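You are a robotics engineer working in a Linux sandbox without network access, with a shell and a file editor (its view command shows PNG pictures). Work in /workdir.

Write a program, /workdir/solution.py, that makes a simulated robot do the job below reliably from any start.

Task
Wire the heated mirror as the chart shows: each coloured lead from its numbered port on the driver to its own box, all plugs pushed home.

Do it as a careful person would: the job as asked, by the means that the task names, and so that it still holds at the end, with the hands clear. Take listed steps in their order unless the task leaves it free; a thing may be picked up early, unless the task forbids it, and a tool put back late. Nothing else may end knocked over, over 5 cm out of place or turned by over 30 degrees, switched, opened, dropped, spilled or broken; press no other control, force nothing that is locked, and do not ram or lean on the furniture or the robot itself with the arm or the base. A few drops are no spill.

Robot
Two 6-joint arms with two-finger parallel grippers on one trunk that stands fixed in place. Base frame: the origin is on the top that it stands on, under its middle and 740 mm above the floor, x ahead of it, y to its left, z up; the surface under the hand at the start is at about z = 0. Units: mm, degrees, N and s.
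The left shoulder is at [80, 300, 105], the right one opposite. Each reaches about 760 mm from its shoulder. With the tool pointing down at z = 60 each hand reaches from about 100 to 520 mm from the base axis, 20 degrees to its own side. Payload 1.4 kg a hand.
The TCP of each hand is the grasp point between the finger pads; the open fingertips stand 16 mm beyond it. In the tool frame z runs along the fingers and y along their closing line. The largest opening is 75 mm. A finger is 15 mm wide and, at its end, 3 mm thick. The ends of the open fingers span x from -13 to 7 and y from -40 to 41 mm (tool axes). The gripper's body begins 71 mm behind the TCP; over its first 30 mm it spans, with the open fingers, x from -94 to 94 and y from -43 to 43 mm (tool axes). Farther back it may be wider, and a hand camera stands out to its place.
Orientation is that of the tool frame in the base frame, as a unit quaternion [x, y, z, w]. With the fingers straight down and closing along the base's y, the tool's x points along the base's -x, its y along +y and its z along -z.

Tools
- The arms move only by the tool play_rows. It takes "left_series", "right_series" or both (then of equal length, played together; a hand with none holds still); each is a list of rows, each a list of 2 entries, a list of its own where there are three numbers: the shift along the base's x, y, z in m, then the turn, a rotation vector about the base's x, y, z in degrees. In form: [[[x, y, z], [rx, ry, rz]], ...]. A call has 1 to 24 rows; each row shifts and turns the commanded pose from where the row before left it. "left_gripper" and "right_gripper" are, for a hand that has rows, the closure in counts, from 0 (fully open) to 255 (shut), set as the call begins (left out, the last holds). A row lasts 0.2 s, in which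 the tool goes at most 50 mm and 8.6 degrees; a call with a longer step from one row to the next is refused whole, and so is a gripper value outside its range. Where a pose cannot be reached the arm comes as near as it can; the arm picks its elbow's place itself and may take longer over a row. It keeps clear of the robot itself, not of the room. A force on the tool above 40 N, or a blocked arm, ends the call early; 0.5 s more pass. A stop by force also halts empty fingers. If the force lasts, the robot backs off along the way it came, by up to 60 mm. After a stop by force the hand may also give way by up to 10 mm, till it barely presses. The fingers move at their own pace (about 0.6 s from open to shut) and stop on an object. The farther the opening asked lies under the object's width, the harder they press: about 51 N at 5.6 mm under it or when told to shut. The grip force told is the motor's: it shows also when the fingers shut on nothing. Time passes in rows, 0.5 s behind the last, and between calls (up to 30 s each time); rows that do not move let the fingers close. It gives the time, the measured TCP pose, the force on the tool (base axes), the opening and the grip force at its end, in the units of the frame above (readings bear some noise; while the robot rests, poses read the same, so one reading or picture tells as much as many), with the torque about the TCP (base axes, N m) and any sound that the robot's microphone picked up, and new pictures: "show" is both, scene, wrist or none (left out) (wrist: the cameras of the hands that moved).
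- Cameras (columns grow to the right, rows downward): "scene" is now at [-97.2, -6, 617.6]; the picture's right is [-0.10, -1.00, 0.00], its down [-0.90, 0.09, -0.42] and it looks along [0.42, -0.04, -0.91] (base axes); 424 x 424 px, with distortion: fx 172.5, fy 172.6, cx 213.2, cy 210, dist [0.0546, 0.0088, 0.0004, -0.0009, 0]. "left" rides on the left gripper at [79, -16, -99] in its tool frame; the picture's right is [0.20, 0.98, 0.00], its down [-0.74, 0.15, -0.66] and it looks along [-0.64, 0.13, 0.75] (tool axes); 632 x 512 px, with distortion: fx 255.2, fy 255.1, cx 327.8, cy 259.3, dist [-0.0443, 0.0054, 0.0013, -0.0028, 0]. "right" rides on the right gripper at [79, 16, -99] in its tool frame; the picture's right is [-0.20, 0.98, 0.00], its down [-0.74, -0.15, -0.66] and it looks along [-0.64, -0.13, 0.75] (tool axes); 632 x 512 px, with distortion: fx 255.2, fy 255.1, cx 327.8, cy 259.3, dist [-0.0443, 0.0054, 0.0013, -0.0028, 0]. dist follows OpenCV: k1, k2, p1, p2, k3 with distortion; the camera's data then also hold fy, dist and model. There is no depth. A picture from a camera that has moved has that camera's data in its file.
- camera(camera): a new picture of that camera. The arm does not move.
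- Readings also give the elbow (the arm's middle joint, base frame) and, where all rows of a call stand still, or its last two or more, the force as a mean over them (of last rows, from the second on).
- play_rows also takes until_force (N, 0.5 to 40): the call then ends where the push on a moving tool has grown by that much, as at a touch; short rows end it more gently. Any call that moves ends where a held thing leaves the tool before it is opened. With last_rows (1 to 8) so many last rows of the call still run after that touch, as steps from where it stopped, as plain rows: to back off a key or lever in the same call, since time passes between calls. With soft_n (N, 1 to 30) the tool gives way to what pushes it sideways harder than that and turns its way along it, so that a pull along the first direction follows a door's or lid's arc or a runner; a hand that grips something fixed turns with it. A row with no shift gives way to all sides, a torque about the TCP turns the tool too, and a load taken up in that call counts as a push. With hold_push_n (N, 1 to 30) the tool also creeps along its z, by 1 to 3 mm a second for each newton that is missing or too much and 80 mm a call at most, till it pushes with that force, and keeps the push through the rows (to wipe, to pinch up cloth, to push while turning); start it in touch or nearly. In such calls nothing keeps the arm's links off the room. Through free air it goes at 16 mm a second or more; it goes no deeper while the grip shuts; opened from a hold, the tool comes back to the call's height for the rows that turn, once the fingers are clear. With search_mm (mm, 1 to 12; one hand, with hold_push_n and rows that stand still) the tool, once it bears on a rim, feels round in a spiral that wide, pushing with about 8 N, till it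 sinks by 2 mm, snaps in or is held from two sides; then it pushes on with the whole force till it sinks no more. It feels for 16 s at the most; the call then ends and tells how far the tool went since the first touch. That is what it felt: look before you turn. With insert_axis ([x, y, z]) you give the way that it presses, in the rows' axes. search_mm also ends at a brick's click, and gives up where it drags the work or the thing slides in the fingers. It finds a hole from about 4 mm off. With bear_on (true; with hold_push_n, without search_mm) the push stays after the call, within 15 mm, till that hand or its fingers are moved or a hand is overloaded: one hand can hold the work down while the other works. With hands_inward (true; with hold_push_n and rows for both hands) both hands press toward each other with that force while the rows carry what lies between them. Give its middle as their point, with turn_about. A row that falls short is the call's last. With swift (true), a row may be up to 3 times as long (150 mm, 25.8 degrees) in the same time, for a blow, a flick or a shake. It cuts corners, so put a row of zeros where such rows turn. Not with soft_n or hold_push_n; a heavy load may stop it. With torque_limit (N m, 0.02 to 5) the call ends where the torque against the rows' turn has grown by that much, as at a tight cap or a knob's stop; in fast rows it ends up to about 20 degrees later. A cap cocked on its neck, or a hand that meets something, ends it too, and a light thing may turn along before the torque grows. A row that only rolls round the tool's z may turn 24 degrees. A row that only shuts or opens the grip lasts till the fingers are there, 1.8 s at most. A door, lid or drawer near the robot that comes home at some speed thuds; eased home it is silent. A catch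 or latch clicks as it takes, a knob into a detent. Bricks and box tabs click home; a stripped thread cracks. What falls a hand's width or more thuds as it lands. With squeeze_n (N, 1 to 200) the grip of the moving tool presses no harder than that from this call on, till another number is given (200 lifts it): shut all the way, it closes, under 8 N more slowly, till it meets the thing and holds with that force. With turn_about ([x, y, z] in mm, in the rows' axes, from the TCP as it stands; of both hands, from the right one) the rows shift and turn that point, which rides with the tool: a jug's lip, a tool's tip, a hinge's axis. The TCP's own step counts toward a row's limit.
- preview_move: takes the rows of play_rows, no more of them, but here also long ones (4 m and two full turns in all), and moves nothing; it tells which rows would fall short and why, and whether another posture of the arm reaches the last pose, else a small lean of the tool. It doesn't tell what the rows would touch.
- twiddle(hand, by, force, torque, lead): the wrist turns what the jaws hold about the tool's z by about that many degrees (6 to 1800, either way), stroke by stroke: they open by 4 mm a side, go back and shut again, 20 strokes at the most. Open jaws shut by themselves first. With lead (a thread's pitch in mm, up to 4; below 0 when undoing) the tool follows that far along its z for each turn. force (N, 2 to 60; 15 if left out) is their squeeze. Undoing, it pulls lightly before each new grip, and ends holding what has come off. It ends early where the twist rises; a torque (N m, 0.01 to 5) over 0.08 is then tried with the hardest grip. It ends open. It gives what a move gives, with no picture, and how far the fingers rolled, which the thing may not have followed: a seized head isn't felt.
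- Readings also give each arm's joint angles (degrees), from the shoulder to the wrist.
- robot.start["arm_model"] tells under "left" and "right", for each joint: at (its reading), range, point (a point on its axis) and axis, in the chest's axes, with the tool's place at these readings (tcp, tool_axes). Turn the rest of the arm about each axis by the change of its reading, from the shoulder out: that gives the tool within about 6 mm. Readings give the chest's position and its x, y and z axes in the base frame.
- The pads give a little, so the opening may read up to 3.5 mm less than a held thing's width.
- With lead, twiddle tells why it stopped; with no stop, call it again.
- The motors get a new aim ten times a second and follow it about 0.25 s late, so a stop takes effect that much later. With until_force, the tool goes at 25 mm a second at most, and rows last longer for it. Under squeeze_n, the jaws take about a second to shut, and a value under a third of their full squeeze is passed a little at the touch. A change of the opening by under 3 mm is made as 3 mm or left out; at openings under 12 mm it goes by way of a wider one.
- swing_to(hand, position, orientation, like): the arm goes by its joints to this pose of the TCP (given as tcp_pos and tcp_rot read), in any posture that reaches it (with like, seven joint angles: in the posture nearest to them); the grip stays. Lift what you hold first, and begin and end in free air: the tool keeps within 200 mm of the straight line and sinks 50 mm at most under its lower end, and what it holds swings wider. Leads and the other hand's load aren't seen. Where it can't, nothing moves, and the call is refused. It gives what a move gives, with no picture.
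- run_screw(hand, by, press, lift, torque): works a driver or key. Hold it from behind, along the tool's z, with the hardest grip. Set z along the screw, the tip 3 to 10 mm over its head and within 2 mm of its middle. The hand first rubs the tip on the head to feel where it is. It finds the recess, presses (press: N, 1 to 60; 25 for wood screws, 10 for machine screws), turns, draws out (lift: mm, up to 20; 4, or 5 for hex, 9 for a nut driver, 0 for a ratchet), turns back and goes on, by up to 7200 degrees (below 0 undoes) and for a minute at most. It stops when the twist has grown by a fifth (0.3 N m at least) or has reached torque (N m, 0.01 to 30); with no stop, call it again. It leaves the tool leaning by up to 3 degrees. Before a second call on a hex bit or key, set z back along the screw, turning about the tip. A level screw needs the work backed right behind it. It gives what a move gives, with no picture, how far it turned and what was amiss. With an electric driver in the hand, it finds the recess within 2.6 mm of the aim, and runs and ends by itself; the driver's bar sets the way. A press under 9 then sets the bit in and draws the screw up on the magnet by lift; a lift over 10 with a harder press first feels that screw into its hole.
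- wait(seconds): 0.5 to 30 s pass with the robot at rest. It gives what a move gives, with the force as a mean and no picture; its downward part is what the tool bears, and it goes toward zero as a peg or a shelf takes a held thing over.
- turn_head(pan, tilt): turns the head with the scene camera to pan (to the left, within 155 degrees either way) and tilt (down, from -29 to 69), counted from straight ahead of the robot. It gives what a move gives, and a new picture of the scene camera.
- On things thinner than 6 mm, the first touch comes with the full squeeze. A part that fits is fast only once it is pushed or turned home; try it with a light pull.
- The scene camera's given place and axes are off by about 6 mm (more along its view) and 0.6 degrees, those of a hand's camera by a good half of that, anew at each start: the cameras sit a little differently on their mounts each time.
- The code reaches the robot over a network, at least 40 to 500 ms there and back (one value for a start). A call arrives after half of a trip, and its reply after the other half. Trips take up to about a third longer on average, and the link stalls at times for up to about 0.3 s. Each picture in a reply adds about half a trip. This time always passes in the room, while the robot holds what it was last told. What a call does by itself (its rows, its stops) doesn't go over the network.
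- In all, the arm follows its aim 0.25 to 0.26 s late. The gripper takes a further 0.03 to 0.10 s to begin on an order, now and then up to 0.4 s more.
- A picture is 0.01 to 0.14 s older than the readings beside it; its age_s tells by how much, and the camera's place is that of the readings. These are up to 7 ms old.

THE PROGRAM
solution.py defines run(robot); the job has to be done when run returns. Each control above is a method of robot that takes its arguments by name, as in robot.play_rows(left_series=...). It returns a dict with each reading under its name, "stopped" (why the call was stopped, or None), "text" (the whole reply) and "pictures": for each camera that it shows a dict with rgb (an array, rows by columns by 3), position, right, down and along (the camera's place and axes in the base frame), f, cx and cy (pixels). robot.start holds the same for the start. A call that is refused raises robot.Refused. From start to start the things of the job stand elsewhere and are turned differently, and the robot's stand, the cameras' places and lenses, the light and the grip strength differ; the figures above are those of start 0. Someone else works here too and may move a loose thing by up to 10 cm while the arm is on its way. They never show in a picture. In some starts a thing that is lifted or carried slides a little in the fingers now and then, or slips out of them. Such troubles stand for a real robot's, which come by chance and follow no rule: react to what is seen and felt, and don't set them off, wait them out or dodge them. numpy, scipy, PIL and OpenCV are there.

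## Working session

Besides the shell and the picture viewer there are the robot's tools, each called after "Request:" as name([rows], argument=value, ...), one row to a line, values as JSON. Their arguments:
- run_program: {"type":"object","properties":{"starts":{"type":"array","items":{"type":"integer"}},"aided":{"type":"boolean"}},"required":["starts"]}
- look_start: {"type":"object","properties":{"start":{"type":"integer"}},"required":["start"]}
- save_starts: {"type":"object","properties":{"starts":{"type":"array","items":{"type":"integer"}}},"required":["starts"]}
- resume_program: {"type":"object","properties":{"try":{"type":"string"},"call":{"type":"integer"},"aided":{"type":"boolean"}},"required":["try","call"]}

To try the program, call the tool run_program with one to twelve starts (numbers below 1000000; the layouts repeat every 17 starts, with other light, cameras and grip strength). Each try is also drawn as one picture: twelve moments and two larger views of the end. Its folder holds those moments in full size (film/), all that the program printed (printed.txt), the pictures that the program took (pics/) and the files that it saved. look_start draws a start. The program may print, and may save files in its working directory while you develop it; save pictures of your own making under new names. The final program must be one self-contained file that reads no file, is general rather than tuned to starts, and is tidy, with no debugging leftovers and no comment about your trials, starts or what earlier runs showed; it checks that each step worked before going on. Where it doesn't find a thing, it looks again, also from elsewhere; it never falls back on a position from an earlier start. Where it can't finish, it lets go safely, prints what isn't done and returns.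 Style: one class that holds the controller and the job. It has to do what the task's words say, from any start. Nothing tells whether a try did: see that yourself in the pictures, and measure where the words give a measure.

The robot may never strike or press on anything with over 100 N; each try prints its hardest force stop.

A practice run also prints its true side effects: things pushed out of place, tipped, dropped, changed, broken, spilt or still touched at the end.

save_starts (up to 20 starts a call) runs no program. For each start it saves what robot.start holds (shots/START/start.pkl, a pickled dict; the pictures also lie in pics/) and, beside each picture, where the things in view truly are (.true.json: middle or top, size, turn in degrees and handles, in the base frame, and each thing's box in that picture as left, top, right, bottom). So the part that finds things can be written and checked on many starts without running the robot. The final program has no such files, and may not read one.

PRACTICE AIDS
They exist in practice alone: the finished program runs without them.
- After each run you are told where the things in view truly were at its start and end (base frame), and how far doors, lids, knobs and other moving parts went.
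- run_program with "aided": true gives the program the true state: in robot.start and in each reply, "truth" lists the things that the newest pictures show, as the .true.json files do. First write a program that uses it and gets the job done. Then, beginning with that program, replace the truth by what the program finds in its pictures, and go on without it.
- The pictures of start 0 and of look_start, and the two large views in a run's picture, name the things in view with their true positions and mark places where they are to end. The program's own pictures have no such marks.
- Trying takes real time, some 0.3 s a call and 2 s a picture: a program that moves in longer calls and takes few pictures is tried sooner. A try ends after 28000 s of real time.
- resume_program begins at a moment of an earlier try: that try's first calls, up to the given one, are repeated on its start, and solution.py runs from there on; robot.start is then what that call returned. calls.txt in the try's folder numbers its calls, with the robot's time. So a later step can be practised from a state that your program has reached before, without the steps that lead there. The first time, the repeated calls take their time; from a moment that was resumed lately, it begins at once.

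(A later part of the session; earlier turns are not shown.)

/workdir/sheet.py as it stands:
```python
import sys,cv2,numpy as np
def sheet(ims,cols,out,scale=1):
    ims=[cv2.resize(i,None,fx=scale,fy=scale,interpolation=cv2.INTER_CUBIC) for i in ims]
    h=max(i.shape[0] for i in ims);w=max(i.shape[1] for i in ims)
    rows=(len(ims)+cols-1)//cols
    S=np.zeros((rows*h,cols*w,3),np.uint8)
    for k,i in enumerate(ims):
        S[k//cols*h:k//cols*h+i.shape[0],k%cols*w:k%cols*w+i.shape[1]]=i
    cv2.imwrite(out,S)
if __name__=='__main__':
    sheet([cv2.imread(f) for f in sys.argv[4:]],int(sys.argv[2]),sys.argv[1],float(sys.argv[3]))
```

```bash
cd /workdir && sed -n 1,400p part_b.py
```

```text
# ---------------------------------------------------------------- planning

def grip_on(forward, tilt):
    """The tool in the frame of a plug that it holds, with the pin pointing away from the camera or toward it."""
    return (shifted(-4.5, 0, 2.2 - BODY[2]) @ turned(z=0 if forward else 180) @ turned(y=180 - tilt)
            @ shifted(*-FINGERTIP))


GRIPS = [SimpleNamespace(hand=hand, pose=grip_on(forward, tilt), cost=cost) for hand in SIDES
         for forward, tilt, cost in ((True, 20, 0.0), (False, 0, 0.1), (False, -20, 0.25), (False, 15, 0.2))]
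# The corners of the slightly opened gripper, in the tool's frame.
GRIPPER_CORNERS = np.array([(x, side * y, z) for side in (1, -1) for back, front, y, z in (
    (-5, 3, 16, 16), (-17, 7, 19, 0), (-29, 8, 21, -13), (-40, 8, 28, -30), (-94, 94, 43, -71)) for x in (back, front)])
# Poses on the glass in which a plug may be laid, and the cells of the map of what lies there.
SPOTS = np.array([flat_pose(x, y, GLASS_Z + BODY[2], heading) for x in range(-110, 41, 15)
                  for y in range(-150, 151, 15) for heading in range(0, 360, 12)])
CELL = 3.0
CELLS = np.dstack(np.broadcast_arrays(*np.ogrid[-180:180:CELL, -240:240:CELL], GLASS_Z + 2))
# Where on the glass the free hand may hold the mirror down, and how it may stand there.
BRACE_POINTS = np.array([(x, y, GLASS_Z) for x in range(-110, 51, 40) for y in range(-160, 161, 40)])
BRACE_STANCES = np.array([turned(y=-lean) @ turned(z=roll) @ turned(y=180) @ shifted(*-FINGERTIP)
                          for lean in (0, 15, 30) for roll in (0, -75, 75)])
PUSHES = (14, 19, 24, 29)
PIN_ROOT = (BODY[0] + 6, 0, 0)


def seat_of(name):
    """The pose of a plug that is home in this socket, in the mirror's frame."""
    return socket_pose(name) @ shifted(-BODY[0] - 0.3)


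def box_distance(points):
    outside = np.maximum(np.maximum(BOXES[:, 0] - points[..., None, :], points[..., None, :] - BOXES[:, 1]), 0)
    return norm(outside, axis=-1).min((-2, -1))


def cell_distance(taken, points):
    """How near each set of points comes to the taken cells of the map."""
    distance = CELL * np.minimum(cv2.distanceTransform((~taken).astype(np.uint8), cv2.DIST_L2, 5), 100)
    index = np.clip(np.round((points - CELLS[0, 0])[..., :2] / CELL).astype(int), 0, np.array(taken.shape) - 1)
    return distance[index[..., 0], index[..., 1]].min(-1)


def shortfall(value, wanted):
    return np.maximum(wanted - value, 0)


def holding_force(push, touch=1.0):
    """The force with which the free hand keeps the mirror from sliding under a push: down and against it."""
    return (10 * touch + 0.65 * norm(push, axis=-1, keepdims=True)) * [0, 0, -1] - 0.5 * push


def rows_along(path):
    return [[((b[:3, 3] - a[:3, 3]) / 1000).tolist(), turn_of(b @ inv(a)).tolist()] for a, b in zip(path, path[1:])]


# ---------------------------------------------------------------- the job

OPEN, SHUT = 160, 255
TRAVEL_Z = 115.0
CORD_LENGTH = 400.0
HELD_DOUBT = (3, 1, 3, 1, 5, 2)
REST = [[0, 0, 0], [0, 0, 0]]
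OTHER = {'left': 'right', 'right': 'left'}


class Setback(Exception):
    """A step that did not work out."""


class MirrorWirer:
    def __init__(self, robot):
        self.robot = robot
        self.state = robot.start
        self.sounds = ''
        # Learnt as the job goes: how far each arm's six joints are off their readings; the mirror's x, y, heading.
        self.estimate = np.zeros(15)
        self.covariance = np.diag([2.0] * 12 + [15, 15, 3]) ** 2
        self.residual = {hand: np.eye(4) for hand in SIDES}
        self.tool_in_camera = {}
        self.held = None
        self.wiring = {}
        self.order = list(COLOURS)
        self.origins = {}
        self.last_seen = {}
        self.seated = {}
        self.failures = Counter()
        self.cords = {colour: np.zeros(CELLS.shape[:2], bool) for colour in COLOURS}

    # ---- readings and beliefs

    def call(self, name, **arguments):
        try:
            reply = getattr(self.robot, name)(**arguments)
        except self.robot.Refused as refusal:
            raise Setback(f'{name} was refused: {refusal}') from None
        if 'time' in reply:
            self.state = reply
        self.sounds += str(reply.get('heard') or '')
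        return reply

    @property
    def mirror(self):
        return flat_pose(*self.estimate[12:14], 0, self.estimate[14])

    def offsets(self, hand, estimate=None):
        return (self.estimate if estimate is None else estimate)[slice(0, 6) if hand == 'left' else slice(6, 12)]

    def read_pose(self, hand):
        return frame(Rotation.from_quat(self.state[hand + '_tcp_rot']).as_matrix(), self.state[hand + '_tcp_pos'])

    def read_joints(self, hand):
        return joints_for(hand, self.read_pose(hand))

    def gap(self, hand):
        return self.state[hand + '_finger_gap']

    def tool(self, hand):
        """Where the tool is believed to be."""
        return tool_pose(hand, self.read_joints(hand) + self.offsets(hand)) @ self.residual[hand]

    def joints(self, hand, poses):
        """The joint readings at which the tool is believed to be at these poses."""
        return joints_for(hand, poses @ inv(self.residual[hand])) - self.offsets(hand)

    def on_glass(self, point, margin=0.0):
        return (np.abs(moved(inv(self.mirror), (*point[:2], 0))[:2]) < np.add(GLASS_HALF, margin)).all()

    # ---- moving

    def route(self, hand, goals, pace):
        """Readings that take the tool through these poses: straight where they lie near, else by the joints."""
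        path = [self.read_pose(hand)]
        for goal in goals:
            start, end = joints_for(hand, path[-1]), self.joints(hand, goal)
            if room_in(end).min() < -5:
                raise Setback(f'the {hand} arm cannot reach its goal')
            trial = tool_pose(hand, np.linspace(start, end, 9))
            count = 1 + int(8 * max(max(norm(b[:3, 3] - a[:3, 3]) / pace, norm(turn_of(b @ inv(a))) / 7)
                                    for a, b in zip(trial, trial[1:])))
            poses = tool_pose(hand, np.linspace(start, end, count + 1))
            line = np.linspace(path[-1][:3, 3], poses[-1, :3, 3], count + 1)
            straight = slice(0 if norm((line[-1] - line[0])[:2]) < 80 else 2, 3)
            poses[:, straight, 3] = line[:, straight]
            path += list(poses[1:])
        return path

    def play(self, hand, rows, closure=None):
        options = {} if closure is None else {hand + '_gripper': closure}
        for first in range(0, len(rows), 24):
            if self.call('play_rows', **{hand + '_series': rows[first:first + 24]}, **options)['stopped']:
                raise Setback(f'the {hand} hand was stopped: {self.state["stopped"]}')

    def go(self, hand, *goals, pace=30.0, closure=None):
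        path = self.route(hand, goals, pace)
        self.play(hand, rows_along(path), closure)
        if norm((self.read_pose(hand) - path[-1])[:3, 3]) > 35:
            raise Setback(f'the {hand} hand did not arrive')

    def within_reach(self, paths):
        """Whether the robot can follow these paths, given by hand, without coming too near itself."""
        reply = self.call('preview_move', **{hand + '_series': rows_along(path) for hand, path in paths.items()})
        return 'fall short' not in reply['text']

    def eased(self, hand, pose, height=0.0):
        """The pose, at this height at least and leaning outward just as far as the arm needs to reach it."""
        heading = heading_of(pose[:3, 3] - arm_base(hand))
        poses = turned(z=heading) @ spun(1, -np.arange(0, 61, 3)) @ turned(z=-heading) @ pose
        poses[:, :3, 3] = (*pose[:2, 3], max(pose[2, 3], height))
        return poses[np.argmax(np.minimum(room_in(self.joints(hand, poses))[:, :5].min(1), 3))]

    def arch(self, hand, goal, height=TRAVEL_Z):
        """Up, across and down again."""
        return self.eased(hand, self.tool(hand), height), self.eased(hand, goal, height), self.eased(hand, goal)

    def travel(self, hand, goal, **options):
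        self.park(OTHER[hand])
        self.go(hand, *self.arch(hand, goal), **options)

    def park(self, hand):
        goal = flat_pose(*arm_base(hand)[:2], 150, 75 * SIDES[hand]) @ shifted(250) @ turned(y=170)
        if norm(self.tool(hand)[:3, 3] - goal[:3, 3]) > 40:
            self.go(hand, *self.arch(hand, goal, 130.0), pace=40.0)

    def work_fingers(self, hand, closure):
        self.play(hand, [REST] * 3, closure)

    # ---- looking

    def picture(self, camera):
        return make_view(self.call('camera', camera=camera)['pictures'][camera])

    def look(self, hand, spreads=(13,)):
        """A picture from the hand, with the camera's pose.

        The mirror is sought within each of the spreads in turn; where it is seen, the beliefs are corrected.
        """
        view = self.picture(hand)
        view.blinds = gripper_solids(self.tool_in_camera[hand], self.gap(hand))
        guess = self.tool_in_camera[hand] @ inv(self.tool(hand)) @ self.mirror
        view.registered = False
        for spread in spreads:
            view.fit = fit_mirror(view, guess, spread)
            surprise = norm((inv(view.fit.pose) @ self.tool_in_camera[hand] - inv(self.mirror) @ self.tool(hand))[:3, 3])
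            view.registered = view.fit.good > 50 and view.fit.share > (0.48 if surprise < 3 else 0.62)
            if view.fit.share > (0.6 if surprise < 3 else 0.68):
                break
        if view.registered:
            self.learn(hand, view.fit)
        view.camera = self.tool(hand) @ inv(self.tool_in_camera[hand])
        if view.registered:
            self.map_cords(view)
        return view

    def look_at_mirror(self, hand):
        """A picture that has to show the mirror. If that has been moved, the head seeks it anew."""
        view = self.look(hand, (13, 39))
        if not view.registered and self.spot_mirror_in(self.head_view(0, 58)):
            view = self.look(hand, (39,))
        if not view.registered:
            raise Setback('the mirror is not where it was')
        return view

    def learn(self, hand, fit):
        """A Kalman step with the tool's pose as seen against the mirror."""
        seen, joints = inv(fit.pose) @ self.tool_in_camera[hand], self.read_joints(hand)

        def miss(estimate):
            mirror = flat_pose(*estimate[12:14], 0, estimate[14])
            expected = inv(mirror) @ tool_pose(hand, joints + self.offsets(hand, estimate))
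            return np.r_[seen[:3, 3] - expected[:3, 3], turn_of(seen @ inv(expected))]

        error = miss(self.estimate)
        slopes = np.array([error - miss(self.estimate + step / 10) for step in np.eye(15)]).T * 10
        lever = np.block([[np.eye(3), np.cross(np.eye(3), seen[:3, 3]).T], [np.zeros((3, 3)), np.degrees(np.eye(3))]])
        sight_noise = 2 * lever @ fit.covariance @ lever.T
        noise = sight_noise + np.diag([1.5, 1.5, 1.5, 0.4, 0.4, 0.4]) ** 2
        if error @ inv(slopes @ self.covariance @ slopes.T + noise) @ error > 30:
            self.covariance[12:, 12:] += np.diag([30, 30, 8]) ** 2
        weight = inv(slopes @ self.covariance @ slopes.T + noise)
        gain = self.covariance @ slopes.T @ weight
        self.estimate = self.estimate + gain @ error
        self.covariance += np.diag([0.02] * 12 + [0.2, 0.2, 0.05]) ** 2 - gain @ slopes @ self.covariance
        flaw = sight_noise @ weight @ error
        seen = frame((turned(*-flaw[3:]) @ seen)[:3, :3], seen[:3, 3] - flaw[:3])
        self.residual[hand] = inv(tool_pose(hand, joints + self.offsets(hand))) @ self.mirror @ seen

    def map_cords(self, view):
        """Notes which cells of the glass in view have a lead on them."""
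        cells, pose = CELLS.reshape(-1, 3), inv(view.camera) @ self.mirror
        points, eye = moved(pose, cells), inv(pose)[:3, 3]
        pixels = project(view, points)
        seen = ((pixels > 2) & (pixels < np.array(view.rgb.shape[1::-1]) - 3)).all(1) & (points[:, 2] > 30)
        seen &= (norm(points, axis=1) < 2 * eye[2]) & ~hidden(view.blinds, points, np.zeros(3))
        for colour in COLOURS:
            if not (self.held and self.held.colour == colour):
                self.cords[colour].reshape(-1)[seen] = sample(colour_mask(view, colour), pixels)[seen] > 0.4

    def overlook(self, point):
        """Looks down on a point of the table, with the hand that is out already if that is near enough."""
        hand = min(SIDES, key=lambda hand: norm(point[:2] - arm_base(hand)[:2])
                   + 0.3 * norm(point[:2] - self.tool(hand)[:2, 3]))
        way = point[:2] - arm_base(hand)[:2]
        above = flat_pose(*arm_base(hand)[:2], 140, heading_of(way)) @ shifted(np.clip(norm(way), 190, 440))
        self.travel(hand, above @ turned(y=180), closure=OPEN)
        return self.look_at_mirror(hand) if self.on_glass(point) else self.look(hand)

    def head_view(self, pan, tilt):
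        return make_view(self.call('turn_head', pan=pan, tilt=tilt)['pictures']['scene'])

    def spot_mirror_in(self, scene):
        place, score = spot_mirror(scene)
        if score > 0.3:
            self.estimate[12:] = place
            self.covariance[12:, 12:] += np.diag([15, 15, 3]) ** 2
        return score > 0.3

    def scene_views(self):
        """Pictures from the head, turned another way each time, with the arms out of the way."""
        for hand in SIDES:
            self.park(hand)
        for pan, tilt in ((0, 58), (20, 50), (-15, 50), (35, 62), (0, 40), (-35, 62), (10, 66), (30, 40)):
            yield self.head_view(pan, tilt)

    def find_mirror(self):
        """Spots the mirror from the head, then measures it, and where each camera sits, from the hands."""
        for scene in self.scene_views():
            if self.spot_mirror_in(scene) and all(self.calibrate(hand) for hand in SIDES):
                return scene
        raise Setback('the mirror was not found')

    def calibrate(self, hand):
        for x, y in ((-20, 50), (-50, 90), (10, 20)):
            point = moved(self.mirror, (x, SIDES[hand] * y, 130))
            self.travel(hand, flat_pose(*point, heading_of(point - arm_base(hand))) @ turned(y=180), closure=0)
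            if hand not in self.tool_in_camera:
                view = self.picture(hand)
                fit = fit_fingers(view, inv(view.pose) @ self.read_pose(hand), self.gap(hand))
                if fit.share < 0.75:
                    continue
                self.tool_in_camera[hand] = fit.pose
            if self.look(hand, (39,)).registered:
                return True
        return False

    def find_wiring(self):
        """Reads the chart till two pictures agree."""
        readings = []
        for scene in self.scene_views():
            reading = read_chart(scene)
            if reading and reading in readings:
                self.wiring = reading
                return
            readings.append(reading)
        raise Setback('the chart could not be read')

    # ---- finding plugs

    def grounds(self, view, pixel):
        """What may be under a plug at this pixel: a box, the glass, or a board or the wooden table."""
        high, low = (on_plane(view, view.camera, pixel, z + BODY[2])[0] for z in (BOX_TOP, GLASS_Z))
        boxes = [(BOX_TOP, 1.0)] if box_distance(moved(inv(self.mirror), [high])) < BODY[2] + 1 else []
        if self.on_glass(low, 6):
            return boxes + [(GLASS_Z, 0.5)]
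        ring = sample(view.rgb, project(view, moved(inv(view.camera), low + 22 * np.roll(ROUND, -1, 1))), 1.0)
        return boxes + [(BOARD_Z * np.mean(ring[:, 0] < 1.3 * ring[:, 2]), 1.5)]

    def depth_in(self, view, colour, name):
        """How far short of home a plug of this colour sits in a socket; None if the picture shows none there."""
        seat = inv(view.camera) @ self.mirror @ seat_of(name)
        fits = [fit_plug(view, colour, seat @ shifted(x) @ turned(x=roll), (3, 1, 1.5, 12, 5, 3))
                for x, roll in product((0, -6), (0, 20, -20))]
        fit = max(fits, key=lambda fit: fit.good)
        if fit.share < 0.5 or plug_likeness(view, colour, fit.pose, 1)[0] < 0.3:
            return None
        eye, nose = inv(seat)[:3, 3], moved(inv(seat) @ fit.pose, (BODY[0], 0, 0))
        nose += (eye - nose) * nose[2] / (nose[2] - eye[2])
        return BODY[0] - nose[0] if abs(nose[1]) < 3 else None

    def loose_in(self, view, colour):
        """The poses of the plugs of a colour in a picture that lie about or hang in a socket's mouth."""
        hanging, raised = [], []
        for name in self.wiring[colour]:
            depth = 0 if name in self.seated else self.depth_in(view, colour, name) if view.registered else None
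            if depth is not None:
                raised.append(self.mirror @ seat_of(name) @ shifted(-depth))
                hanging += [] if name in self.seated else raised[-1:]
        lying = [plug.pose for plug in find_plugs(view, colour, self.grounds)]
        return hanging + [pose for pose in lying if not any(in_line(view, pose, other) for other in raised)]

    def seek(self, colour):
        """Finds a loose plug: where it is expected, else where the head sees one, else anywhere round the mirror."""
        def places():
            if colour in self.last_seen:
                yield self.last_seen[colour]
            yield from spot_plugs(next(self.scene_views()), colour)[:4]
            for y, x in product((70, -70, 230, -230, 390, -390, 530, -530), (-90, 50)):
                yield moved(self.mirror, (x, y, 0))

        for place in places():
            found = [pose for pose in self.loose_in(self.overlook(place), colour) if norm(pose[:2, 3] - place[:2]) < 190]
            if found:
                return min(found, key=lambda pose: norm(pose[:2, 3] - self.mirror[:2, 3]))
        raise Setback(f'no loose {colour} plug was found')

    def follow(self, view, colour, expected, within):
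        """A loose plug's pose from a close picture; None if it is no longer near where it is expected."""
        poses = self.loose_in(view, colour)
        ground = self.grounds(view, project(view, moved(inv(view.camera), expected[:3, 3])))[-1]
        tracked = fit_lying(view, colour, expected, *ground)
        if tracked.share > 0.55 and tracked.likeness > 0.1:
            poses += [] if any(in_line(view, tracked.pose, pose) for pose in poses) else [tracked.pose]
        near = [pose for pose in poses if norm(pose[:2, 3] - expected[:2, 3]) < within]
        return min(near, key=lambda pose: norm(pose[:2, 3] - expected[:2, 3]), default=None)

    def socket_with(self, plug, colour):
        """The socket in which the pin of a plug at this pose sticks, if any."""
        for name in self.wiring[colour]:
            offset = (inv(self.mirror @ seat_of(name)) @ plug)[:3, 3]
            if offset[0] > 0.5 - PIN_LENGTH[colour] and norm(offset[1:]) < 6 and offset[0] < 6:
                return name
        return None

    # ---- planning

    def grip_cost(self, grip, plugs, play):
        """What it costs to have the grip on plugs lying like this, if they may yet turn by play degrees."""
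        tools = plugs @ grip.pose
        room, base = room_in(self.joints(grip.hand, tools)), base_clearance(grip.hand, tools)
        clear = box_distance(points_of(inv(self.mirror) @ tools, GRIPPER_CORNERS))
        cost = (0.03 * shortfall(room[..., 5], 8 + play) + 0.03 * shortfall(room[..., :5].min(-1), 8)
                + 0.1 * shortfall(clear, 6) + 0.03 * shortfall(base, 25) + grip.cost)
        return np.where((room.min(-1) > 2) & (clear > 0) & (base > -10), cost, np.inf)

    def braces(self, hand, name):
        """The poses in which a hand can hold the mirror against a push into this socket, and what they cost."""
        points, seat = moved(self.mirror, BRACE_POINTS), self.mirror @ seat_of(name)
        poses = spun(2, heading_of((points - arm_base(hand)).T))
```

```bash
cd /workdir && sed -n 400,800p part_b.py
```

```text
        poses = spun(2, heading_of((points - arm_base(hand)).T))
        poses[:, :3, 3] = points
        poses = (poses[:, None] @ BRACE_STANCES).reshape(-1, 4, 4)
        joints = self.joints(hand, poses)
        aims = loaded(hand, joints, FINGERTIP, holding_force(PUSHES[-1] * seat[:3, 0]))
        corners = points_of(inv(self.mirror) @ poses, GRIPPER_CORNERS)
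        tips = points_of(inv(self.mirror) @ poses, [FINGERTIP])
        lever = (seat_of(name)[:3, 3] - 0.75 * tips[:, 0]) @ seat_of(name)[:3, 1]
        cost = (0.6 * (lever / 160) ** 2 + 1 + poses[:, 2, 2]
                + 0.05 * shortfall(cell_distance(np.any(list(self.cords.values()), axis=0), tips), 15))
        usable = ((room_in(joints).min(1) > 5) & (room_in(aims).min(1) > 2) & (box_distance(corners) > 6)
                  & (base_clearance(hand, tool_pose(hand, np.array([joints, aims]))).min(0) > 10))
        return SimpleNamespace(poses=poses[usable], cost=cost[usable],
                               balls=arm_balls(hand, np.array([joints, aims]))[:, usable])

    def brace_costs(self, braces, hand, joints, point, axis):
        """What each brace costs beside a hand that pushes from these joint angles."""
        own = arm_balls(hand, np.array([joints, loaded(hand, joints, point, PUSHES[-1] * axis)]))
        apart = norm(braces.balls[:, :, :, None] - own[:, None, None], axis=-1) - BALL_RADII[:, None] - BALL_RADII
        return braces.cost + 0.02 * shortfall(apart.min((0, 2, 3)), 35) + 0.1 * shortfall(apart.min((0, 2, 3)), 10)

    def firmest_push(self, hand, joints, point, axis):
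        """The hardest push that the robot lets a hand aim for from these joint angles."""
        self.park(OTHER[hand])
        way = np.linspace(self.read_joints(hand), joints, 7)
        for force in range(PUSHES[-1], 19, -3):
            aims = loaded(hand, joints, point, np.outer((0.5, 0.75, 1), force * axis))
            if self.within_reach({hand: list(tool_pose(hand, np.r_[way, aims]))}):
                return force
        return 0

    def endings(self, name):
        """For each grip, the cost of pushing a plug into this socket and the best lean round the pin."""
        braces = {hand: self.braces(hand, name) for hand in SIDES}
        leans = (0, 10, -10, 20, -20, 30, -30)
        costs = np.full((len(GRIPS), len(leans)), np.inf)
        for (row, grip), (column, lean) in product(enumerate(GRIPS), enumerate(leans)):
            seat, point = self.mirror @ seat_of(name) @ turned(x=lean), moved(inv(grip.pose), PIN_ROOT)
            tools = np.array([seat @ grip.pose, seat @ shifted(-35) @ grip.pose])
            joints = self.joints(grip.hand, tools)
            pushing = grip.hand, joints[0], point, seat[:3, 0]
            aims = loaded(grip.hand, joints[0], point, PUSHES[-1] * seat[:3, 0])
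            room = min(room_in(joints).min() - 4, room_in(aims).min())
            base = base_clearance(grip.hand, np.array([*tools, tool_pose(grip.hand, aims)])).min()
            if room > 0 and base > -45:
                cost = (self.brace_costs(braces[OTHER[grip.hand]], *pushing).min(initial=np.inf) + 0.02 * abs(lean)
                        + 0.03 * shortfall(room, 10) + grip.cost + 0.5 * self.failures[name, row])
                if base < 30 and cost < min(costs[row].min(), costs.min() + 1.5):
                    cost += 0.15 * (PUSHES[-1] - self.firmest_push(*pushing))
                elif base < 30:
                    cost += 2
                costs[row, column] = cost
        return costs.min(1), np.take(leans, costs.argmin(1))

    def spot_costs(self, colour):
        """How ill each spot suits a plug of this lead: too near boxes, cords, or the sockets that are in use."""
        body = points_of(SPOTS, [(x, 0, 0) for x in (-30, -15, 0, 12, 24)])
        others = np.any([self.cords[other] for other in COLOURS if other != colour], axis=0)
        lanes = np.concatenate([moved(seat_of(name), [(x, 0, -14) for x in range(-45, 15, 15)])
                                for name in self.seated] + [np.full((1, 3), 1000.0)])
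        apart = norm(body[:, :, None] - lanes, axis=3).min((1, 2))
        clear = np.minimum(box_distance(body), GLASS_HALF[0] + 8 + body[..., 0].min(1))
        cost = (0.08 * shortfall(cell_distance(others, body), 24) + 0.04 * shortfall(apart, 55)
                + 0.01 * shortfall(cell_distance(self.cords[colour], body), 16) + 0.03 * shortfall(clear, 40))
        return np.where((clear > 18) & (apart > 22), cost, np.inf)

    def plan(self, colour, plug, endings, leans):
        """For each grip, the best next move of a loose plug: into its socket, or to a spot for another grip."""
        spots = self.mirror @ SPOTS
        laying = np.array([self.grip_cost(grip, spots, 0) for grip in GRIPS]) + self.spot_costs(colour)
        taking = np.array([self.grip_cost(grip, spots, 25) for grip in GRIPS]) + 1
        to_go = endings
        for _ in range(3):
            onward = (taking + to_go[:, None]).min(0)
            to_go = np.minimum(to_go, (laying + onward).min(1) + 0.4)
        trail = moved(plug, (-160, 0, 0)) - points_of(spots, [(-30, 0, 0)])[:, 0]
        bend = np.abs(wrapped(heading_of(-trail.T) - heading_of(spots[:, :, 0].T)))
        laying += onward + 0.015 * shortfall(30, bend)
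        laying[:, (norm(spots[:, :2, 3] - plug[:2, 3], axis=1) < 30) & (spots[:, :3, 0] @ plug[:3, 0] > 0.9)] = np.inf
        stuck, moves = self.socket_with(plug, colour), []
        for index, (grip, ending, lean, costs) in enumerate(zip(GRIPS, endings, leans, laying)):
            ends = bool(stuck) or ending <= costs.min()
            cost = (0 if stuck else self.grip_cost(grip, plug, 0)) + (ending if ends else costs.min())
            moves.append(SimpleNamespace(index=index, hand=grip.hand, grip=turned(x=lean if stuck else 0) @ grip.pose,
                                         cost=cost, ends=ends, lean=lean, spot=SPOTS[costs.argmin()]))
        return moves

    # ---- handling plugs

    def take(self, colour, plug, move):
        """Picks up a plug that the hand hovers over. False if it is no longer there."""
        hand, on_glass = move.hand, self.on_glass(plug[:3, 3])
        spreads = (0, 13) if on_glass else ()
        self.go(hand, self.eased(hand, shifted(z=20) @ plug @ move.grip))
        plug = self.follow(self.look(hand, spreads), colour, plug, 12)
        if plug is None:
            return False
        for _ in range(3):
            self.go(hand, plug @ move.grip, pace=8.0)
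            view = self.look(hand, spreads)
            fit = fit_plug(view, colour, inv(view.camera) @ plug, (3, 3, 0.1, 0.2, 0.2, 5))
            plug = unrolled(view.camera @ fit.pose) if fit.share > 0.6 else plug
            if (np.abs((inv(plug) @ self.tool(hand) - move.grip)[:3, 3]) < (1.8, 3.0, 1.8)).all():
                break
        self.work_fingers(hand, SHUT)
        if not 10.5 < self.gap(hand) < 13.8:
            self.release(hand)
            raise Setback(f'the fingers did not close on the {colour} plug alone')
        lay = inv(self.tool(hand)) @ plug
        pitch = np.degrees(np.arctan2(-lay[2, 0], lay[0, 0]))
        taken = shifted(lay[0, 3], 0, lay[2, 3]) @ turned(y=pitch) @ turned(x=180 if lay[0, 0] > 0 else 0)
        self.held = SimpleNamespace(hand=hand, colour=colour, move=move, taken=taken, pose=taken, sightings=[],
                                    trust=0.6 if on_glass else 0.85, secure=True)
        if not self.on_glass(plug[:3, 3], 15):
            inward = self.mirror[:2, 3] - plug[:2, 3]
            self.go(hand, self.eased(hand, shifted(*12 * inward / norm(inward), 50) @ self.tool(hand)), pace=15.0)
        return True

    def fit_held(self, view):
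        """The held plug's pose against the one in which it was taken; None if the picture does not show it."""
        held, camera = self.held, self.tool_in_camera[self.held.hand]
        fits = [fit_plug(view, held.colour, camera @ held.pose, HELD_DOUBT)]
        if fits[0].share < 0.55:
            fits += [fit_plug(view, held.colour, camera @ held.taken @ shifted(x, 0, z) @ turned(y=pitch), HELD_DOUBT)
                     for x, z, pitch in product((-6, 0, 6), (-4, 0, 4), (-20, 0, 20))]
        fit = max(fits, key=lambda fit: fit.good)
        return inv(camera @ held.taken) @ fit.pose if fit.share > 0.55 else None

    def watch(self, spreads=None):
        """Looks at the mirror and the held plug. Gives the plug's pose in the mirror's frame.

        A picture tells the plug's distance less well than its direction, so that change counts only in part.
        """
        held = self.held
        if self.gap(held.hand) < 10.5:
            raise Setback(f'the {held.colour} plug slipped out')
        slip = self.fit_held(self.look(held.hand, spreads) if spreads else self.look_at_mirror(held.hand))
        if slip is not None:
            sight = inv(self.tool_in_camera[held.hand] @ held.taken)[:3, 3] - slip[:3, 3]
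            along = sight * (sight @ slip[:3, 3]) / (sight @ sight)
            held.sightings.append([*slip[:3, 3] - (1 - held.trust) * along, turn_of(slip)[1]])
            *shift, pitch = np.median(held.sightings[-3:], axis=0)
            held.pose = held.taken @ shifted(*shift) @ turned(y=pitch if abs(pitch) > 3.5 else 0)
            tips = moved(inv(held.pose), FINGERTIP)
            held.secure = -11 < tips[0] < -0.5 and tips[2] < 0 and abs(pitch) < 12
        return inv(self.mirror) @ self.held_plug()

    def held_plug(self):
        return self.tool(self.held.hand) @ self.held.pose

    def holding(self, pose):
        """The tool's pose that puts the held plug at this pose in the mirror's frame."""
        return self.mirror @ pose @ inv(self.held.pose)

    def slide(self, distance, pace):
        """Moves the held plug along its pin."""
        self.go(self.held.hand, self.held_plug() @ shifted(distance) @ inv(self.held.pose), pace=pace)

    def release(self, hand):
        if self.held:
            self.last_seen[self.held.colour] = self.held_plug()[:3, 3]
        self.held = None
        self.work_fingers(hand, OPEN)
        self.go(hand, self.eased(hand, self.tool(hand) @ shifted(z=-55)), pace=20.0)

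    def lay(self):
        """Lays the held plug on the glass, coming in along its pin so that the cord trails."""
        hand, spot = self.held.hand, self.held.move.spot
        self.travel(hand, self.holding(spot @ shifted(-20, 0, 50)), pace=22.0)
        self.watch()
        self.go(hand, self.holding(spot @ shifted(-12, 0, 10)), pace=15.0)
        self.watch((0, 13))
        self.go(hand, self.holding(spot @ shifted(z=0.3)), pace=5.0)
        self.release(hand)

    def put_down(self):
        """Lets go of the held plug where it is if its pin sticks in a socket, else on the glass."""
        if self.gap(self.held.hand) < 10.5 or self.socket_with(self.held_plug(), self.held.colour):
            self.release(self.held.hand)
        else:
            if box_distance(moved(inv(self.mirror) @ self.held_plug(), [PIN_ROOT])) < 10:
                self.slide(-10, 6.0)
            self.lay()

    # ---- plugging in

    def line_up(self, seat, offset):
        """Brings the pin's tip up to the hole along its axis. The joints stick and slip, so it looks at each step."""
        hand, pin = self.held.hand, PIN_LENGTH[self.held.colour]
        away = 13.0
        for step in range(12):
            self.go(hand, self.holding(seat @ shifted(-pin - away, *offset)), pace=4.0)
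            tip = moved(inv(seat) @ self.watch((0, 13)), (BODY[0] + pin, 0, 0)) - (BODY[0], *offset)
            miss = norm(tip[1:])
            if tip[0] > -4 and miss < 0.7 + 0.1 * step:
                return True
            away = max(2.0, 0.5 * -tip[0]) if miss < 2.5 or tip[0] < -6 else 7.0
        return False

    def push_paths(self, force, shares, touches, bracing):
        """The aims of both hands while one pushes along the pin and the other, from these joints, holds against it.

        The aims lead the soft arms by just so much that the wrists stay as they are.
        """
        hand, point = self.held.hand, moved(self.held.pose, PIN_ROOT)
        pushes = np.outer(shares, force * (self.read_pose(hand) @ self.held.pose)[:3, 0])
        pushing = tool_pose(hand, loaded(hand, self.read_joints(hand), point, pushes))
        pushing[:, :3, 3] += 6 * pushes / force
        holding = loaded(OTHER[hand], bracing, FINGERTIP, holding_force(pushes, np.array(touches)[:, None]))
        return {hand: list(pushing), OTHER[hand]: list(tool_pose(OTHER[hand], holding))}

    def brace(self, name):
        """Sets the free hand's shut fingers on the glass where they can hold the mirror against the push."""
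        hand, other = self.held.hand, OTHER[self.held.hand]
        braces = self.braces(other, name)
        costs = self.brace_costs(braces, hand, self.read_joints(hand), moved(self.held.pose, PIN_ROOT),
                                 self.held_plug()[:3, 0])
        for force, index in product(PUSHES[:1:-1], np.argsort(costs)[:15]):
            pose = inv(self.mirror) @ braces.poses[index]
            way = self.arch(other, self.mirror @ shifted(z=25) @ pose, 130.0)
            path = self.route(other, (*way, self.mirror @ pose), 40.0)
            path = [path[i] for i in np.linspace(0, len(path) - 1, 16).astype(int)]
            loads = self.push_paths(force - 1, (0.25, 0.5, 0.75, 1), (1, 1, 1, 1), joints_for(other, path[-1]))
            if self.within_reach({hand: [self.read_pose(hand)] * len(path) + loads[hand], other: path + loads[other]}):
                self.go(other, *way, closure=SHUT)
                self.look(other)
                self.go(other, self.mirror @ shifted(z=-3) @ pose, pace=7.0)
                return
        raise Setback('the free hand cannot hold the mirror')

    def push(self, force):
        """One firm push along the pin, as near to this force as the arms have room for, let up again at once."""
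        shares = np.interp(range(25), (2, 11, 13, 22), (0, 1, 1, 0))
        touches = np.interp(range(25), (0, 2, 22, 24), (0, 1, 1, 0))
        for less in range(8):
            paths = self.push_paths(force - less, shares, touches, self.read_joints(OTHER[self.held.hand]))
            if self.within_reach(paths):
                self.call('play_rows', **{hand + '_series': rows_along(path) for hand, path in paths.items()})
                return
        raise Setback('the arms have no room to push')

    def drive_home(self, seat):
        """Pushes ever harder till the plug snaps home. Gives up if the pin has missed the hole."""
        for force in PUSHES:
            if 'snap' not in self.sounds:
                self.push(force)
            if 'snap' in self.sounds:
                return True
            short = -(inv(seat) @ self.watch((13, 39)))[0, 3]
            if short > PIN_LENGTH[self.held.colour] - 2.5 or not self.held.secure:
                return False
        return short < 2.0

    def insert(self, name):
        """Takes the held plug to its socket and pushes it home. If that fails, it is still held."""
        held, braced = self.held, False
        seat = seat_of(name) @ turned(x=held.move.lean)
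        stuck = self.socket_with(self.held_plug(), held.colour)
        if not stuck:
            before = seat @ shifted(-PIN_LENGTH[held.colour] - 22)
            self.travel(held.hand, self.holding(shifted(z=40) @ before), pace=22.0)
            self.watch()
            if not held.secure:
                return False
            self.go(held.hand, self.holding(before), pace=15.0)
            self.watch((0, 13))
        for offset in ((0, 0), (0, -1.8), (0, 1.8)):
            if not stuck and not (self.line_up(seat, offset) and held.secure):
                break
            self.sounds = ''
            self.slide(2 if stuck else 8, 2.0)
            if not braced:
                self.brace(name)
                braced = True
            if self.drive_home(seat):
                return True
            self.slide(-16, 4.0)
            stuck = self.socket_with(self.mirror @ self.watch((0, 13)), held.colour)
            if stuck:
                break
        return False

    # ---- the job itself

    def advance(self, colour, name):
        """Moves a loose plug of a lead a step on: into its socket, or to where a better grip can take it."""
        plug = self.seek(colour)
        self.origins.setdefault(colour, plug[:3, 3])
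        self.last_seen[colour] = plug[:3, 3]
        name = self.socket_with(plug, colour) or name
        endings = self.endings(name)
        move = min(self.plan(colour, plug, *endings), key=lambda move: move.cost)
        for _ in range(3):
            if np.isinf(move.cost):
                raise Setback(f'no hand can take the {colour} plug where it lies')
            self.travel(move.hand, shifted(z=60) @ plug @ move.grip, closure=OPEN)
            view = self.look_at_mirror(move.hand) if self.on_glass(plug[:3, 3]) else self.look(move.hand, ())
            expected, plug = plug, self.follow(view, colour, plug, 40)
            if plug is None:
                return
            moves = self.plan(colour, plug, *endings)
            move, best = moves[move.index], min(moves, key=lambda move: move.cost)
            if move.cost < best.cost + 0.5 and expected[:3, 0] @ plug[:3, 0] > 0.8:
                break
            move = best
        else:
            return
        if not self.take(colour, plug, move):
            return
        if move.ends and self.insert(name):
            self.seated[name] = colour
            self.release(move.hand)
            self.expect_other_end(colour, name)
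        else:
            self.failures[name, move.index] += move.ends
            self.put_down()

    def expect_other_end(self, colour, name):
        """The lead's other plug has stayed where the lead lay, or has been drawn along as far as the cord needs."""
        tail = moved(self.mirror @ seat_of(name), (-50, 0, 0))
        way = self.origins[colour] - tail
        self.last_seen[colour] = tail + way * min(1.0, (CORD_LENGTH - 20) / norm(way))

    def recover(self):
        """Puts down what is held and takes both hands away, as far as each of these steps is possible."""
        for step in (lambda: self.held and self.put_down(), lambda: self.held and self.release(self.held.hand),
                     lambda: self.park('left'), lambda: self.park('right')):
            try:
                step()
            except Setback as setback:
                print(f'Setback: {setback}')

    def wire(self, colour):
        setbacks = 0
        for _ in range(20):
            names = [name for name in self.wiring[colour] if name not in self.seated]
            if not names or setbacks > 5:
                return
            try:
                self.advance(colour, names[0])
            except Setback as setback:
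                print(f'Setback: {setback}')
                setbacks += 1
                self.recover()

    def inspect(self):
        """Looks at each plug that was pushed home. One that is no longer so counts as loose again."""
        for name, colour in sorted(self.seated.items(), key=lambda item: SOCKETS[item[0]][1]):
            seat = (self.mirror @ seat_of(name))[:3, 3]
            depth = self.depth_in(self.overlook(seat), colour, name)
            if depth is None or depth > 4:
                del self.seated[name]
                self.last_seen[colour] = seat

    def survey(self):
        self.find_wiring()
        scene = self.find_mirror()
        self.last_seen = {colour: place for colour in COLOURS for place in spot_plugs(scene, colour)[:1]}
        self.order.sort(key=lambda colour: norm(self.last_seen.get(colour, np.full(2, 2000))[:2] - self.mirror[:2, 3]))

    def work(self):
        for _ in range(3):
            for colour in self.order:
                self.wire(colour)
            self.inspect()
            if len(self.seated) == len(SOCKETS):
                return

    def run(self):
        try:
            self.survey()
            self.work()
        except Setback as setback:
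            print(f'Given up: {setback}')
        self.recover()
        missing = [name for name in SOCKETS if name not in self.seated]
        print(f'Not done: no plug is home in {", ".join(missing)}.' if missing else 'All plugs are home.')
```

```bash
cd /workdir && cat dev.py && cat dv.py
```

```text
import pickle, time as _time, traceback
np.set_printoptions(precision=1, suppress=True, linewidth=200)
def p6(T): return np.r_[T[:3,3],Rotation.from_matrix(T[:3,:3]).as_euler('xyz',degrees=True)]
class Dev(MirrorWirer):
    def __init__(s,robot):
        super().__init__(robot); s.n=0; s.looks=[]; s.snaps={}; s.truth=robot.start.get('truth',[]); s.t0=_time.time(); s.ref=np.eye(4); s.npv=0
    def say(s,*a):
        with open('trace.txt','a') as f: print('%3d %4.0f'%(s.n,s.state['time']),*a,file=f)
    def call(s,name,**k):
        try: o=super().call(name,**k)
        except Setback as e: s.say('REFUSED',e); raise
        s.n+=1
        if o.get('truth'): s.truth=o['truth']
        if o.get('pictures'): s.pic=o['pictures']
        if o.get('stopped'): s.say('STOP',o['stopped'][:160])
        if o.get('heard'): s.say('HEARD',o['heard'])
        odd=[l for l in o.get('text','').split('\n') if l.strip() and not l.startswith(('right_','left_','right joints','left joints','chest','head','time','stop','heard','picture','scene'))]
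        if odd and name=='play_rows': s.say('TEXT',str(odd)[:300])
        if name=='preview_move' and 'short' in o['text'] and not getattr(s,'quiet',0): s.say('    preview',re.sub(r'row [\d, ]+\(','(',o['text'].replace('\n',' '))[:110])
        if name=='turn_head': s.looks.append(dict(n=s.n,hand='scene',pic=s.packed('scene')))
        return o
    def packed(s,c):
        pic=dict(s.pic[c]); pic['rgb']=cv2.imencode('.jpg',pic['rgb'],[cv2.IMWRITE_JPEG_QUALITY,97,cv2.IMWRITE_JPEG_SAMPLING_FACTOR,cv2.IMWRITE_JPEG_SAMPLING_FACTOR_444])[1]; return pic
    def true(s,name,near=None):
        T=[t for t in s.truth if t['name']==name]
        if near is not None: T=sorted(T,key=lambda t:norm(np.array(t['centre'])-near))[:1]
        return [(*map(int,t['centre']),t.get('yaw'),t.get('tilt')) for t in T]
    def look(s,hand,spread=(13,)):
        b=s.tool(hand); v=super().look(hand,spread); s.view=v
        s.say('    look',hand[0],'%d %.2f'%(v.fit.good,v.fit.share) if spread else '-','' if v.registered else 'NOREG','corr',p6(inv(b)@s.tool(hand)),'F',s.state[hand+'_force'],'gap',s.gap(hand))
        s.looks.append(dict(n=s.n,hand=hand,pic=s.packed(hand),camera=v.camera,mirror=s.mirror,tic=s.tool_in_camera[hand],gap=s.gap(hand),reg=v.registered,truth=s.truth,held=dict(vars(s.held)) if s.held else None,seated=dict(s.seated),state={k:x for k,x in s.state.items() if k not in('pictures','truth','text')}))
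        return v
    def follow(s,view,colour,expected,within):
        p=super().follow(view,colour,expected,within);s.say('   plug',p6(p),s.true(colour+' plug',p[:3,3])) if p is not None else s.say('LOST',colour,p6(expected),s.true(colour+' plug'));return p
    def seek(s,colour):
        n=s.n;p=super().seek(colour);s.say('  seek',colour,'calls',s.n-n,p6(inv(s.mirror)@p)[[0,1,2,4,5]],s.true(colour+' plug',p[:3,3]));return p
    def fit_held(s,view):
        f=super().fit_held(view);s.heldtxt='none' if f is None else str(p6(f)[[0,1,2,4]]);return f
    def watch(s,spreads=None):
        p=super().watch(spreads);T=s.true(s.held.colour+' plug',(s.mirror@p)[:3,3]);M=[t for t in s.truth if t['name']=='heated mirror'];tr=''
        if M: s.M=flat_pose(*M[0]['centre'][:2],0,M[0]['yaw']+90)
        if T and hasattr(s,'M'): tr=moved(inv(s.M@s.ref),T[0][:3])
        s.say('   at',p6(inv(s.ref)@p),'true',tr,T[0][4] if T else '','held',s.heldtxt,'' if s.held.secure else 'INSECURE %s'%moved(inv(s.held.pose),FINGERTIP),'' if s.view.registered else 'NOREG');return p
    def advance(s,colour,name):
        s.snaps[s.n]=pickle.dumps({k:v for k,v in vars(s).items() if k in KEEP});s.say('ADVANCE',colour,name);super().advance(colour,name)
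    def push(s,force):
        super().push(force);s.say('   push',force,s.sounds)
    def brace(s,name):
        n=s.n;super().brace(name);h=OTHER[s.held.hand];s.say('   braced',h,moved(inv(s.mirror)@s.tool(h),FINGERTIP),'tilt %.0f'%np.degrees(np.arccos(-s.tool(h)[2,2])),'calls',s.n-n)
    def depth_in(s,view,colour,name):
        d=super().depth_in(view,colour,name)
        if d is not None or name in s.seated: s.say('   depth',colour,name,d and round(d,1))
        return d
    def endings(s,name):
        n=s.n;s.quiet=True;c,l=super().endings(name);s.quiet=False;s.say(' endings',name,c,l,'calls',s.n-n);return c,l
    def plan(s,colour,plug,*e):
        M=super().plan(colour,plug,*e);name='';i=int(np.argmin([m.cost for m in M]));m=M[i]
        s.say(' plan',colour,name,'from',p6(inv(s.mirror)@plug)[[0,1,5]],np.array([x.cost for x in M]),i,('END lean %d'%m.lean) if m.ends else p6(m.spot)[[0,1,5]]);return M
    def lay(s):
        s.ref=s.held.move.spot;s.say('LAY',s.held.colour,s.held.hand,s.held.move.index,p6(s.ref)[[0,1,5]]);super().lay()
    def insert(s,name):
        m=s.held.move;s.ref=seat_of(name)@turned(x=m.lean);s.say('INSERT',s.held.colour,s.held.hand,m.index,name,'lean',m.lean,'mirror',s.estimate[12:],s.true('heated mirror'));r=super().insert(name);s.say('SEATED' if r else 'FAILED',name,s.estimate[12:]);return r
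    def inspect(s):
        s.snaps[s.n]=pickle.dumps({k:v for k,v in vars(s).items() if k in KEEP});s.say('INSPECT');super().inspect()
    def recover(s):
        import sys;s.say('SETBACK',sys.exc_info()[1]);s.backs=getattr(s,'backs',0)+1
        if s.backs>MAXBACK or s.n>MAXCALLS: raise RuntimeError('too many setbacks')
        super().recover()
    def save(s):
        s.say('END',len(s.seated),'real %.0f s cpu %.0f'%(_time.time()-s.t0,_time.process_time()));pickle.dump(s.looks,open('looks.pkl','wb'));pickle.dump(s.snaps,open('snaps.pkl','wb'))
import re
KEEP=('estimate','covariance','residual','tool_in_camera','held','wiring','origins','last_seen','failures','seated','cords','order')
RESUME=None;MAXBACK=4;MAXCALLS=1400
def run(robot):
    s=Dev(robot)
    try:
        if RESUME:
            vars(s).update(pickle.loads(pickle.load(open('/workdir/runs/%s/snaps.pkl'%RESUME[0],'rb'))[RESUME[1]]));s.n=RESUME[1];s.survey=lambda:None
        s.run()
    except Exception: s.say('CRASH',traceback.format_exc()[-700:].replace('\n',' | '));print('CRASH',traceback.format_exc()[-80:])
    finally:s.save()
import pickle,json,time,glob
from part_a import *
import part_a as A
from sheet import sheet
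np.set_printoptions(precision=1,suppress=True,linewidth=170)
def bgr(v,sc=1): return cv2.resize(np.clip(v.rgb[...,::-1],0,255).astype(np.uint8),None,fx=sc,fy=sc,interpolation=cv2.INTER_CUBIC)
def dots(im,uv,sc,col,r=1):
    for u in uv: cv2.circle(im,tuple(((u+.5)*sc-.5).round().astype(int)),r,col,-1)
def drawplug(im,v,pose,c,sc):
    dots(im,project(v,moved(pose,plug_outline(v,pose,c)[:,:3])),sc,(255,0,255));dots(im,project(v,moved(pose,[[A.BODY[0]+PIN_LENGTH[c],0,0]])),sc,(255,255,0),2)
def drawmirror(im,v,pose,sc): dots(im,project(v,moved(pose,mirror_outline(v,pose)[:,:3])),sc,(0,200,0))
def p6(T): return np.r_[T[:3,3],Rotation.from_matrix(T[:3,:3]).as_euler('xyz',degrees=True)]
def tcp(o,h): return frame(Rotation.from_quat(o[h+'_tcp_rot']).as_matrix(),o[h+'_tcp_pos'])
def looks(run): return pickle.load(open(sorted(glob.glob(f'runs/{run}*/looks.pkl'),key=len)[0],'rb'))
def lview(e):
    v=make_view(dict(e['pic'],rgb=cv2.imdecode(e['pic']['rgb'],1)));v.blinds=gripper_solids(e['tic'],e['gap']);v.camera=e['camera'];return v
```

View /workdir/start0/pics/000_scene.png

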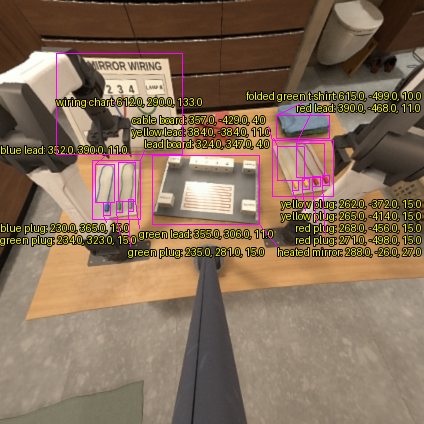

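```bash
cd /workdir && ls runs | tail -8; ls runs/025_start1 | head; ls runs/025_start1/film; cat t33.py; cat t34.py; cat t26.py; python3 -c "
import pickle;print(pickle.load(open('mirrors.pkl','rb')))"
```

```text
022_start13
023_start1
023_start2
024_start0
025_start0
025_start1
025_start12
025_start4
calls.txt
film
film.png
looks.pkl
pics
printed.txt
snaps.pkl
solution.py
trace.txt
00_0s.png
01_38s.png
02_87s.png
03_192s.png
04_305s.png
05_481s.png
06_669s.png
07_811s.png
08_1006s.png
09_1378s.png
10_1702s.png
11_1857s.png
import re,glob,sys,numpy as np
np.set_printoptions(precision=1,suppress=True,linewidth=200)
def nums(s): return np.array([float(x) for x in re.findall(r'-?\d+\.?\d*',s)])
out=[]
for f in sorted(glob.glob('runs/%s*/trace.txt'%sys.argv[1])):
    last=None;L=open(f).read().split('\n')
    for i,l in enumerate(L):
        if 'INSERT' in l: tag=' '.join(l.split()[3:9]).replace('lean ','')
        m=re.search(r' at \[(.*?)\] true \[(.*?)\]',l)
        if m: last=(nums(m.group(1)),nums(m.group(2)))
        if ' push 14' in l and last:
            nx=[x for x in L[i+1:i+8] if ' at [' in x or 'SEATED' in x][0];m=re.search(r' at \[(.*?)\] true \[(.*?)\]',nx)
            res='SNAP' if 'SEATED' in nx else None
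            if m: b,t=nums(m.group(1)),nums(m.group(2));res=('in  ' if b[0]-last[0][0]>4 else 'MISS')+' bel %s true %s'%(b[:3],t)
            out.append((res or '?','%-22s bel %s true %s'%(tag,last[0][:3],last[1])))
for r,s in sorted(out,key=lambda o:o[0][:2]): print(re.sub(' +',' ',s+' -> '+r).replace('[ ','['))
import re,glob,sys,numpy as np
np.set_printoptions(precision=1,suppress=True,linewidth=200)
def nums(s): return np.array([float(x) for x in re.findall(r'-?\d+\.?\d*',s)])
R=[]
for f in sorted(glob.glob('runs/%s*/trace.txt'%sys.argv[1])):
    cur=None
    for l in open(f):
        if ' plan ' in l: fr=nums(re.search(r'from \[(.*?)\]',l).group(1))
        if 'INSERT' in l: cur=[];R.append((f.split('/')[1][9:],l.split()[3:9],fr,cur))
        if any(k in l for k in('push','LAY','FAILED','SEATED')): cur=None
        m=re.search(r' at \[(.*?)\] true \[(.*?)\] (\d+) held \[(.*?)\]',l)
        if m and cur is not None: b,t,h=nums(m.group(1)),nums(m.group(2)),nums(m.group(4));cur.append([*(b[:3]-t),b[4],90-int(m.group(3)),*h])
X=[]
for st,tag,fr,cur in R:
    if len(cur)>=3:
        c=np.mean(cur[1:],0);g=int(tag[2])%4;on=abs(fr[1])<199;X.append([int(st),g,on,*c])
X=np.array(X)
for on in (1,0):
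  for fw in (1,0):
    Y=X[(X[:,2]==on)&((X[:,1]==0)==fw)]
    if len(Y)<2: continue
    print('glass',on,'fwd',fw,'n',len(Y),'z err mean %.1f sd %.1f'%(Y[:,5].mean(),Y[:,5].std()),'y sd %.1f'%Y[:,4].std())
    tr=.6 if on else .85
    for t in (0,.2,.4,.6,.8,1): e=Y[:,5]+(t-tr)*Y[:,10];print('   trust',t,'mean %.1f sd %.2f'%(e.mean(),e.std()),end='')
    print()
for r in X[X[:,1]==0][:, [0,2,5,6,7,8,10,11]]: print(r,end=' ')
# offline check of the planner over all layouts
import json,glob,time,sys,pickle
exec(open('solution.py').read())
class R:
    start={}
    class Refused(Exception):pass
POSES={}
for st in range(17):
    T=[t for f in glob.glob(f'shots/{st}/pics/*.true.json') for t in (lambda j:j if isinstance(j,list) else j.get('things',[]))(json.load(open(f)))]
    M=[t for t in T if t['name']=='heated mirror']
    if M: POSES[st]=[*M[0]['centre'][:2],M[0]['yaw']+90]
    else:
        S=pickle.load(open(f'shots/{st}/start.pkl','rb'));POSES[st]=list(spot_mirror(make_view(S['pictures']['scene']))[0])
pickle.dump(POSES,open('mirrors.pkl','wb'))
for st in range(17):
    s=MirrorWirer(R);s.estimate[12:]=POSES[st];out=[];t0=time.time()
    for name in SOCKETS:
        c,l=s.endings(name);i=c.argmin();out.append('%s%d/%+d %.1f'%(GRIPS[i].hand[0],i%4,l[i],c[i]))
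    print(st,s.estimate[12:],' | '.join(out),'%.1fs'%(time.time()-t0))
{0: [288.0, -26.0, -11.0], 1: [294.0, -132.0, 1.0], 2: [np.float64(300.0), np.float64(15.0), np.float64(-6.0)], 3: [305.0, -188.0, 11.0], 4: [np.float64(330.0), np.float64(175.0), np.float64(3.0)], 5: [300.0, -220.0, -11.0], 6: [np.float64(250.0), np.float64(-20.0), np.float64(-9.0)], 7: [318.0, -148.0, -12.0], 8: [321.0, -173.0, 4.0], 9: [303.0, 167.0, 3.0], 10: [233.0, -2.0, 5.0], 11: [319.0, -152.0, 4.0], 12: [290.0, 9.0, 7.0], 13: [279.0, 69.0, -3.0], 14: [317.0, -199.0, 3.0], 15: [281.0, 29.0, 1.0], 16: [np.float64(280.0), np.float64(130.0), np.float64(3.0)]}
```

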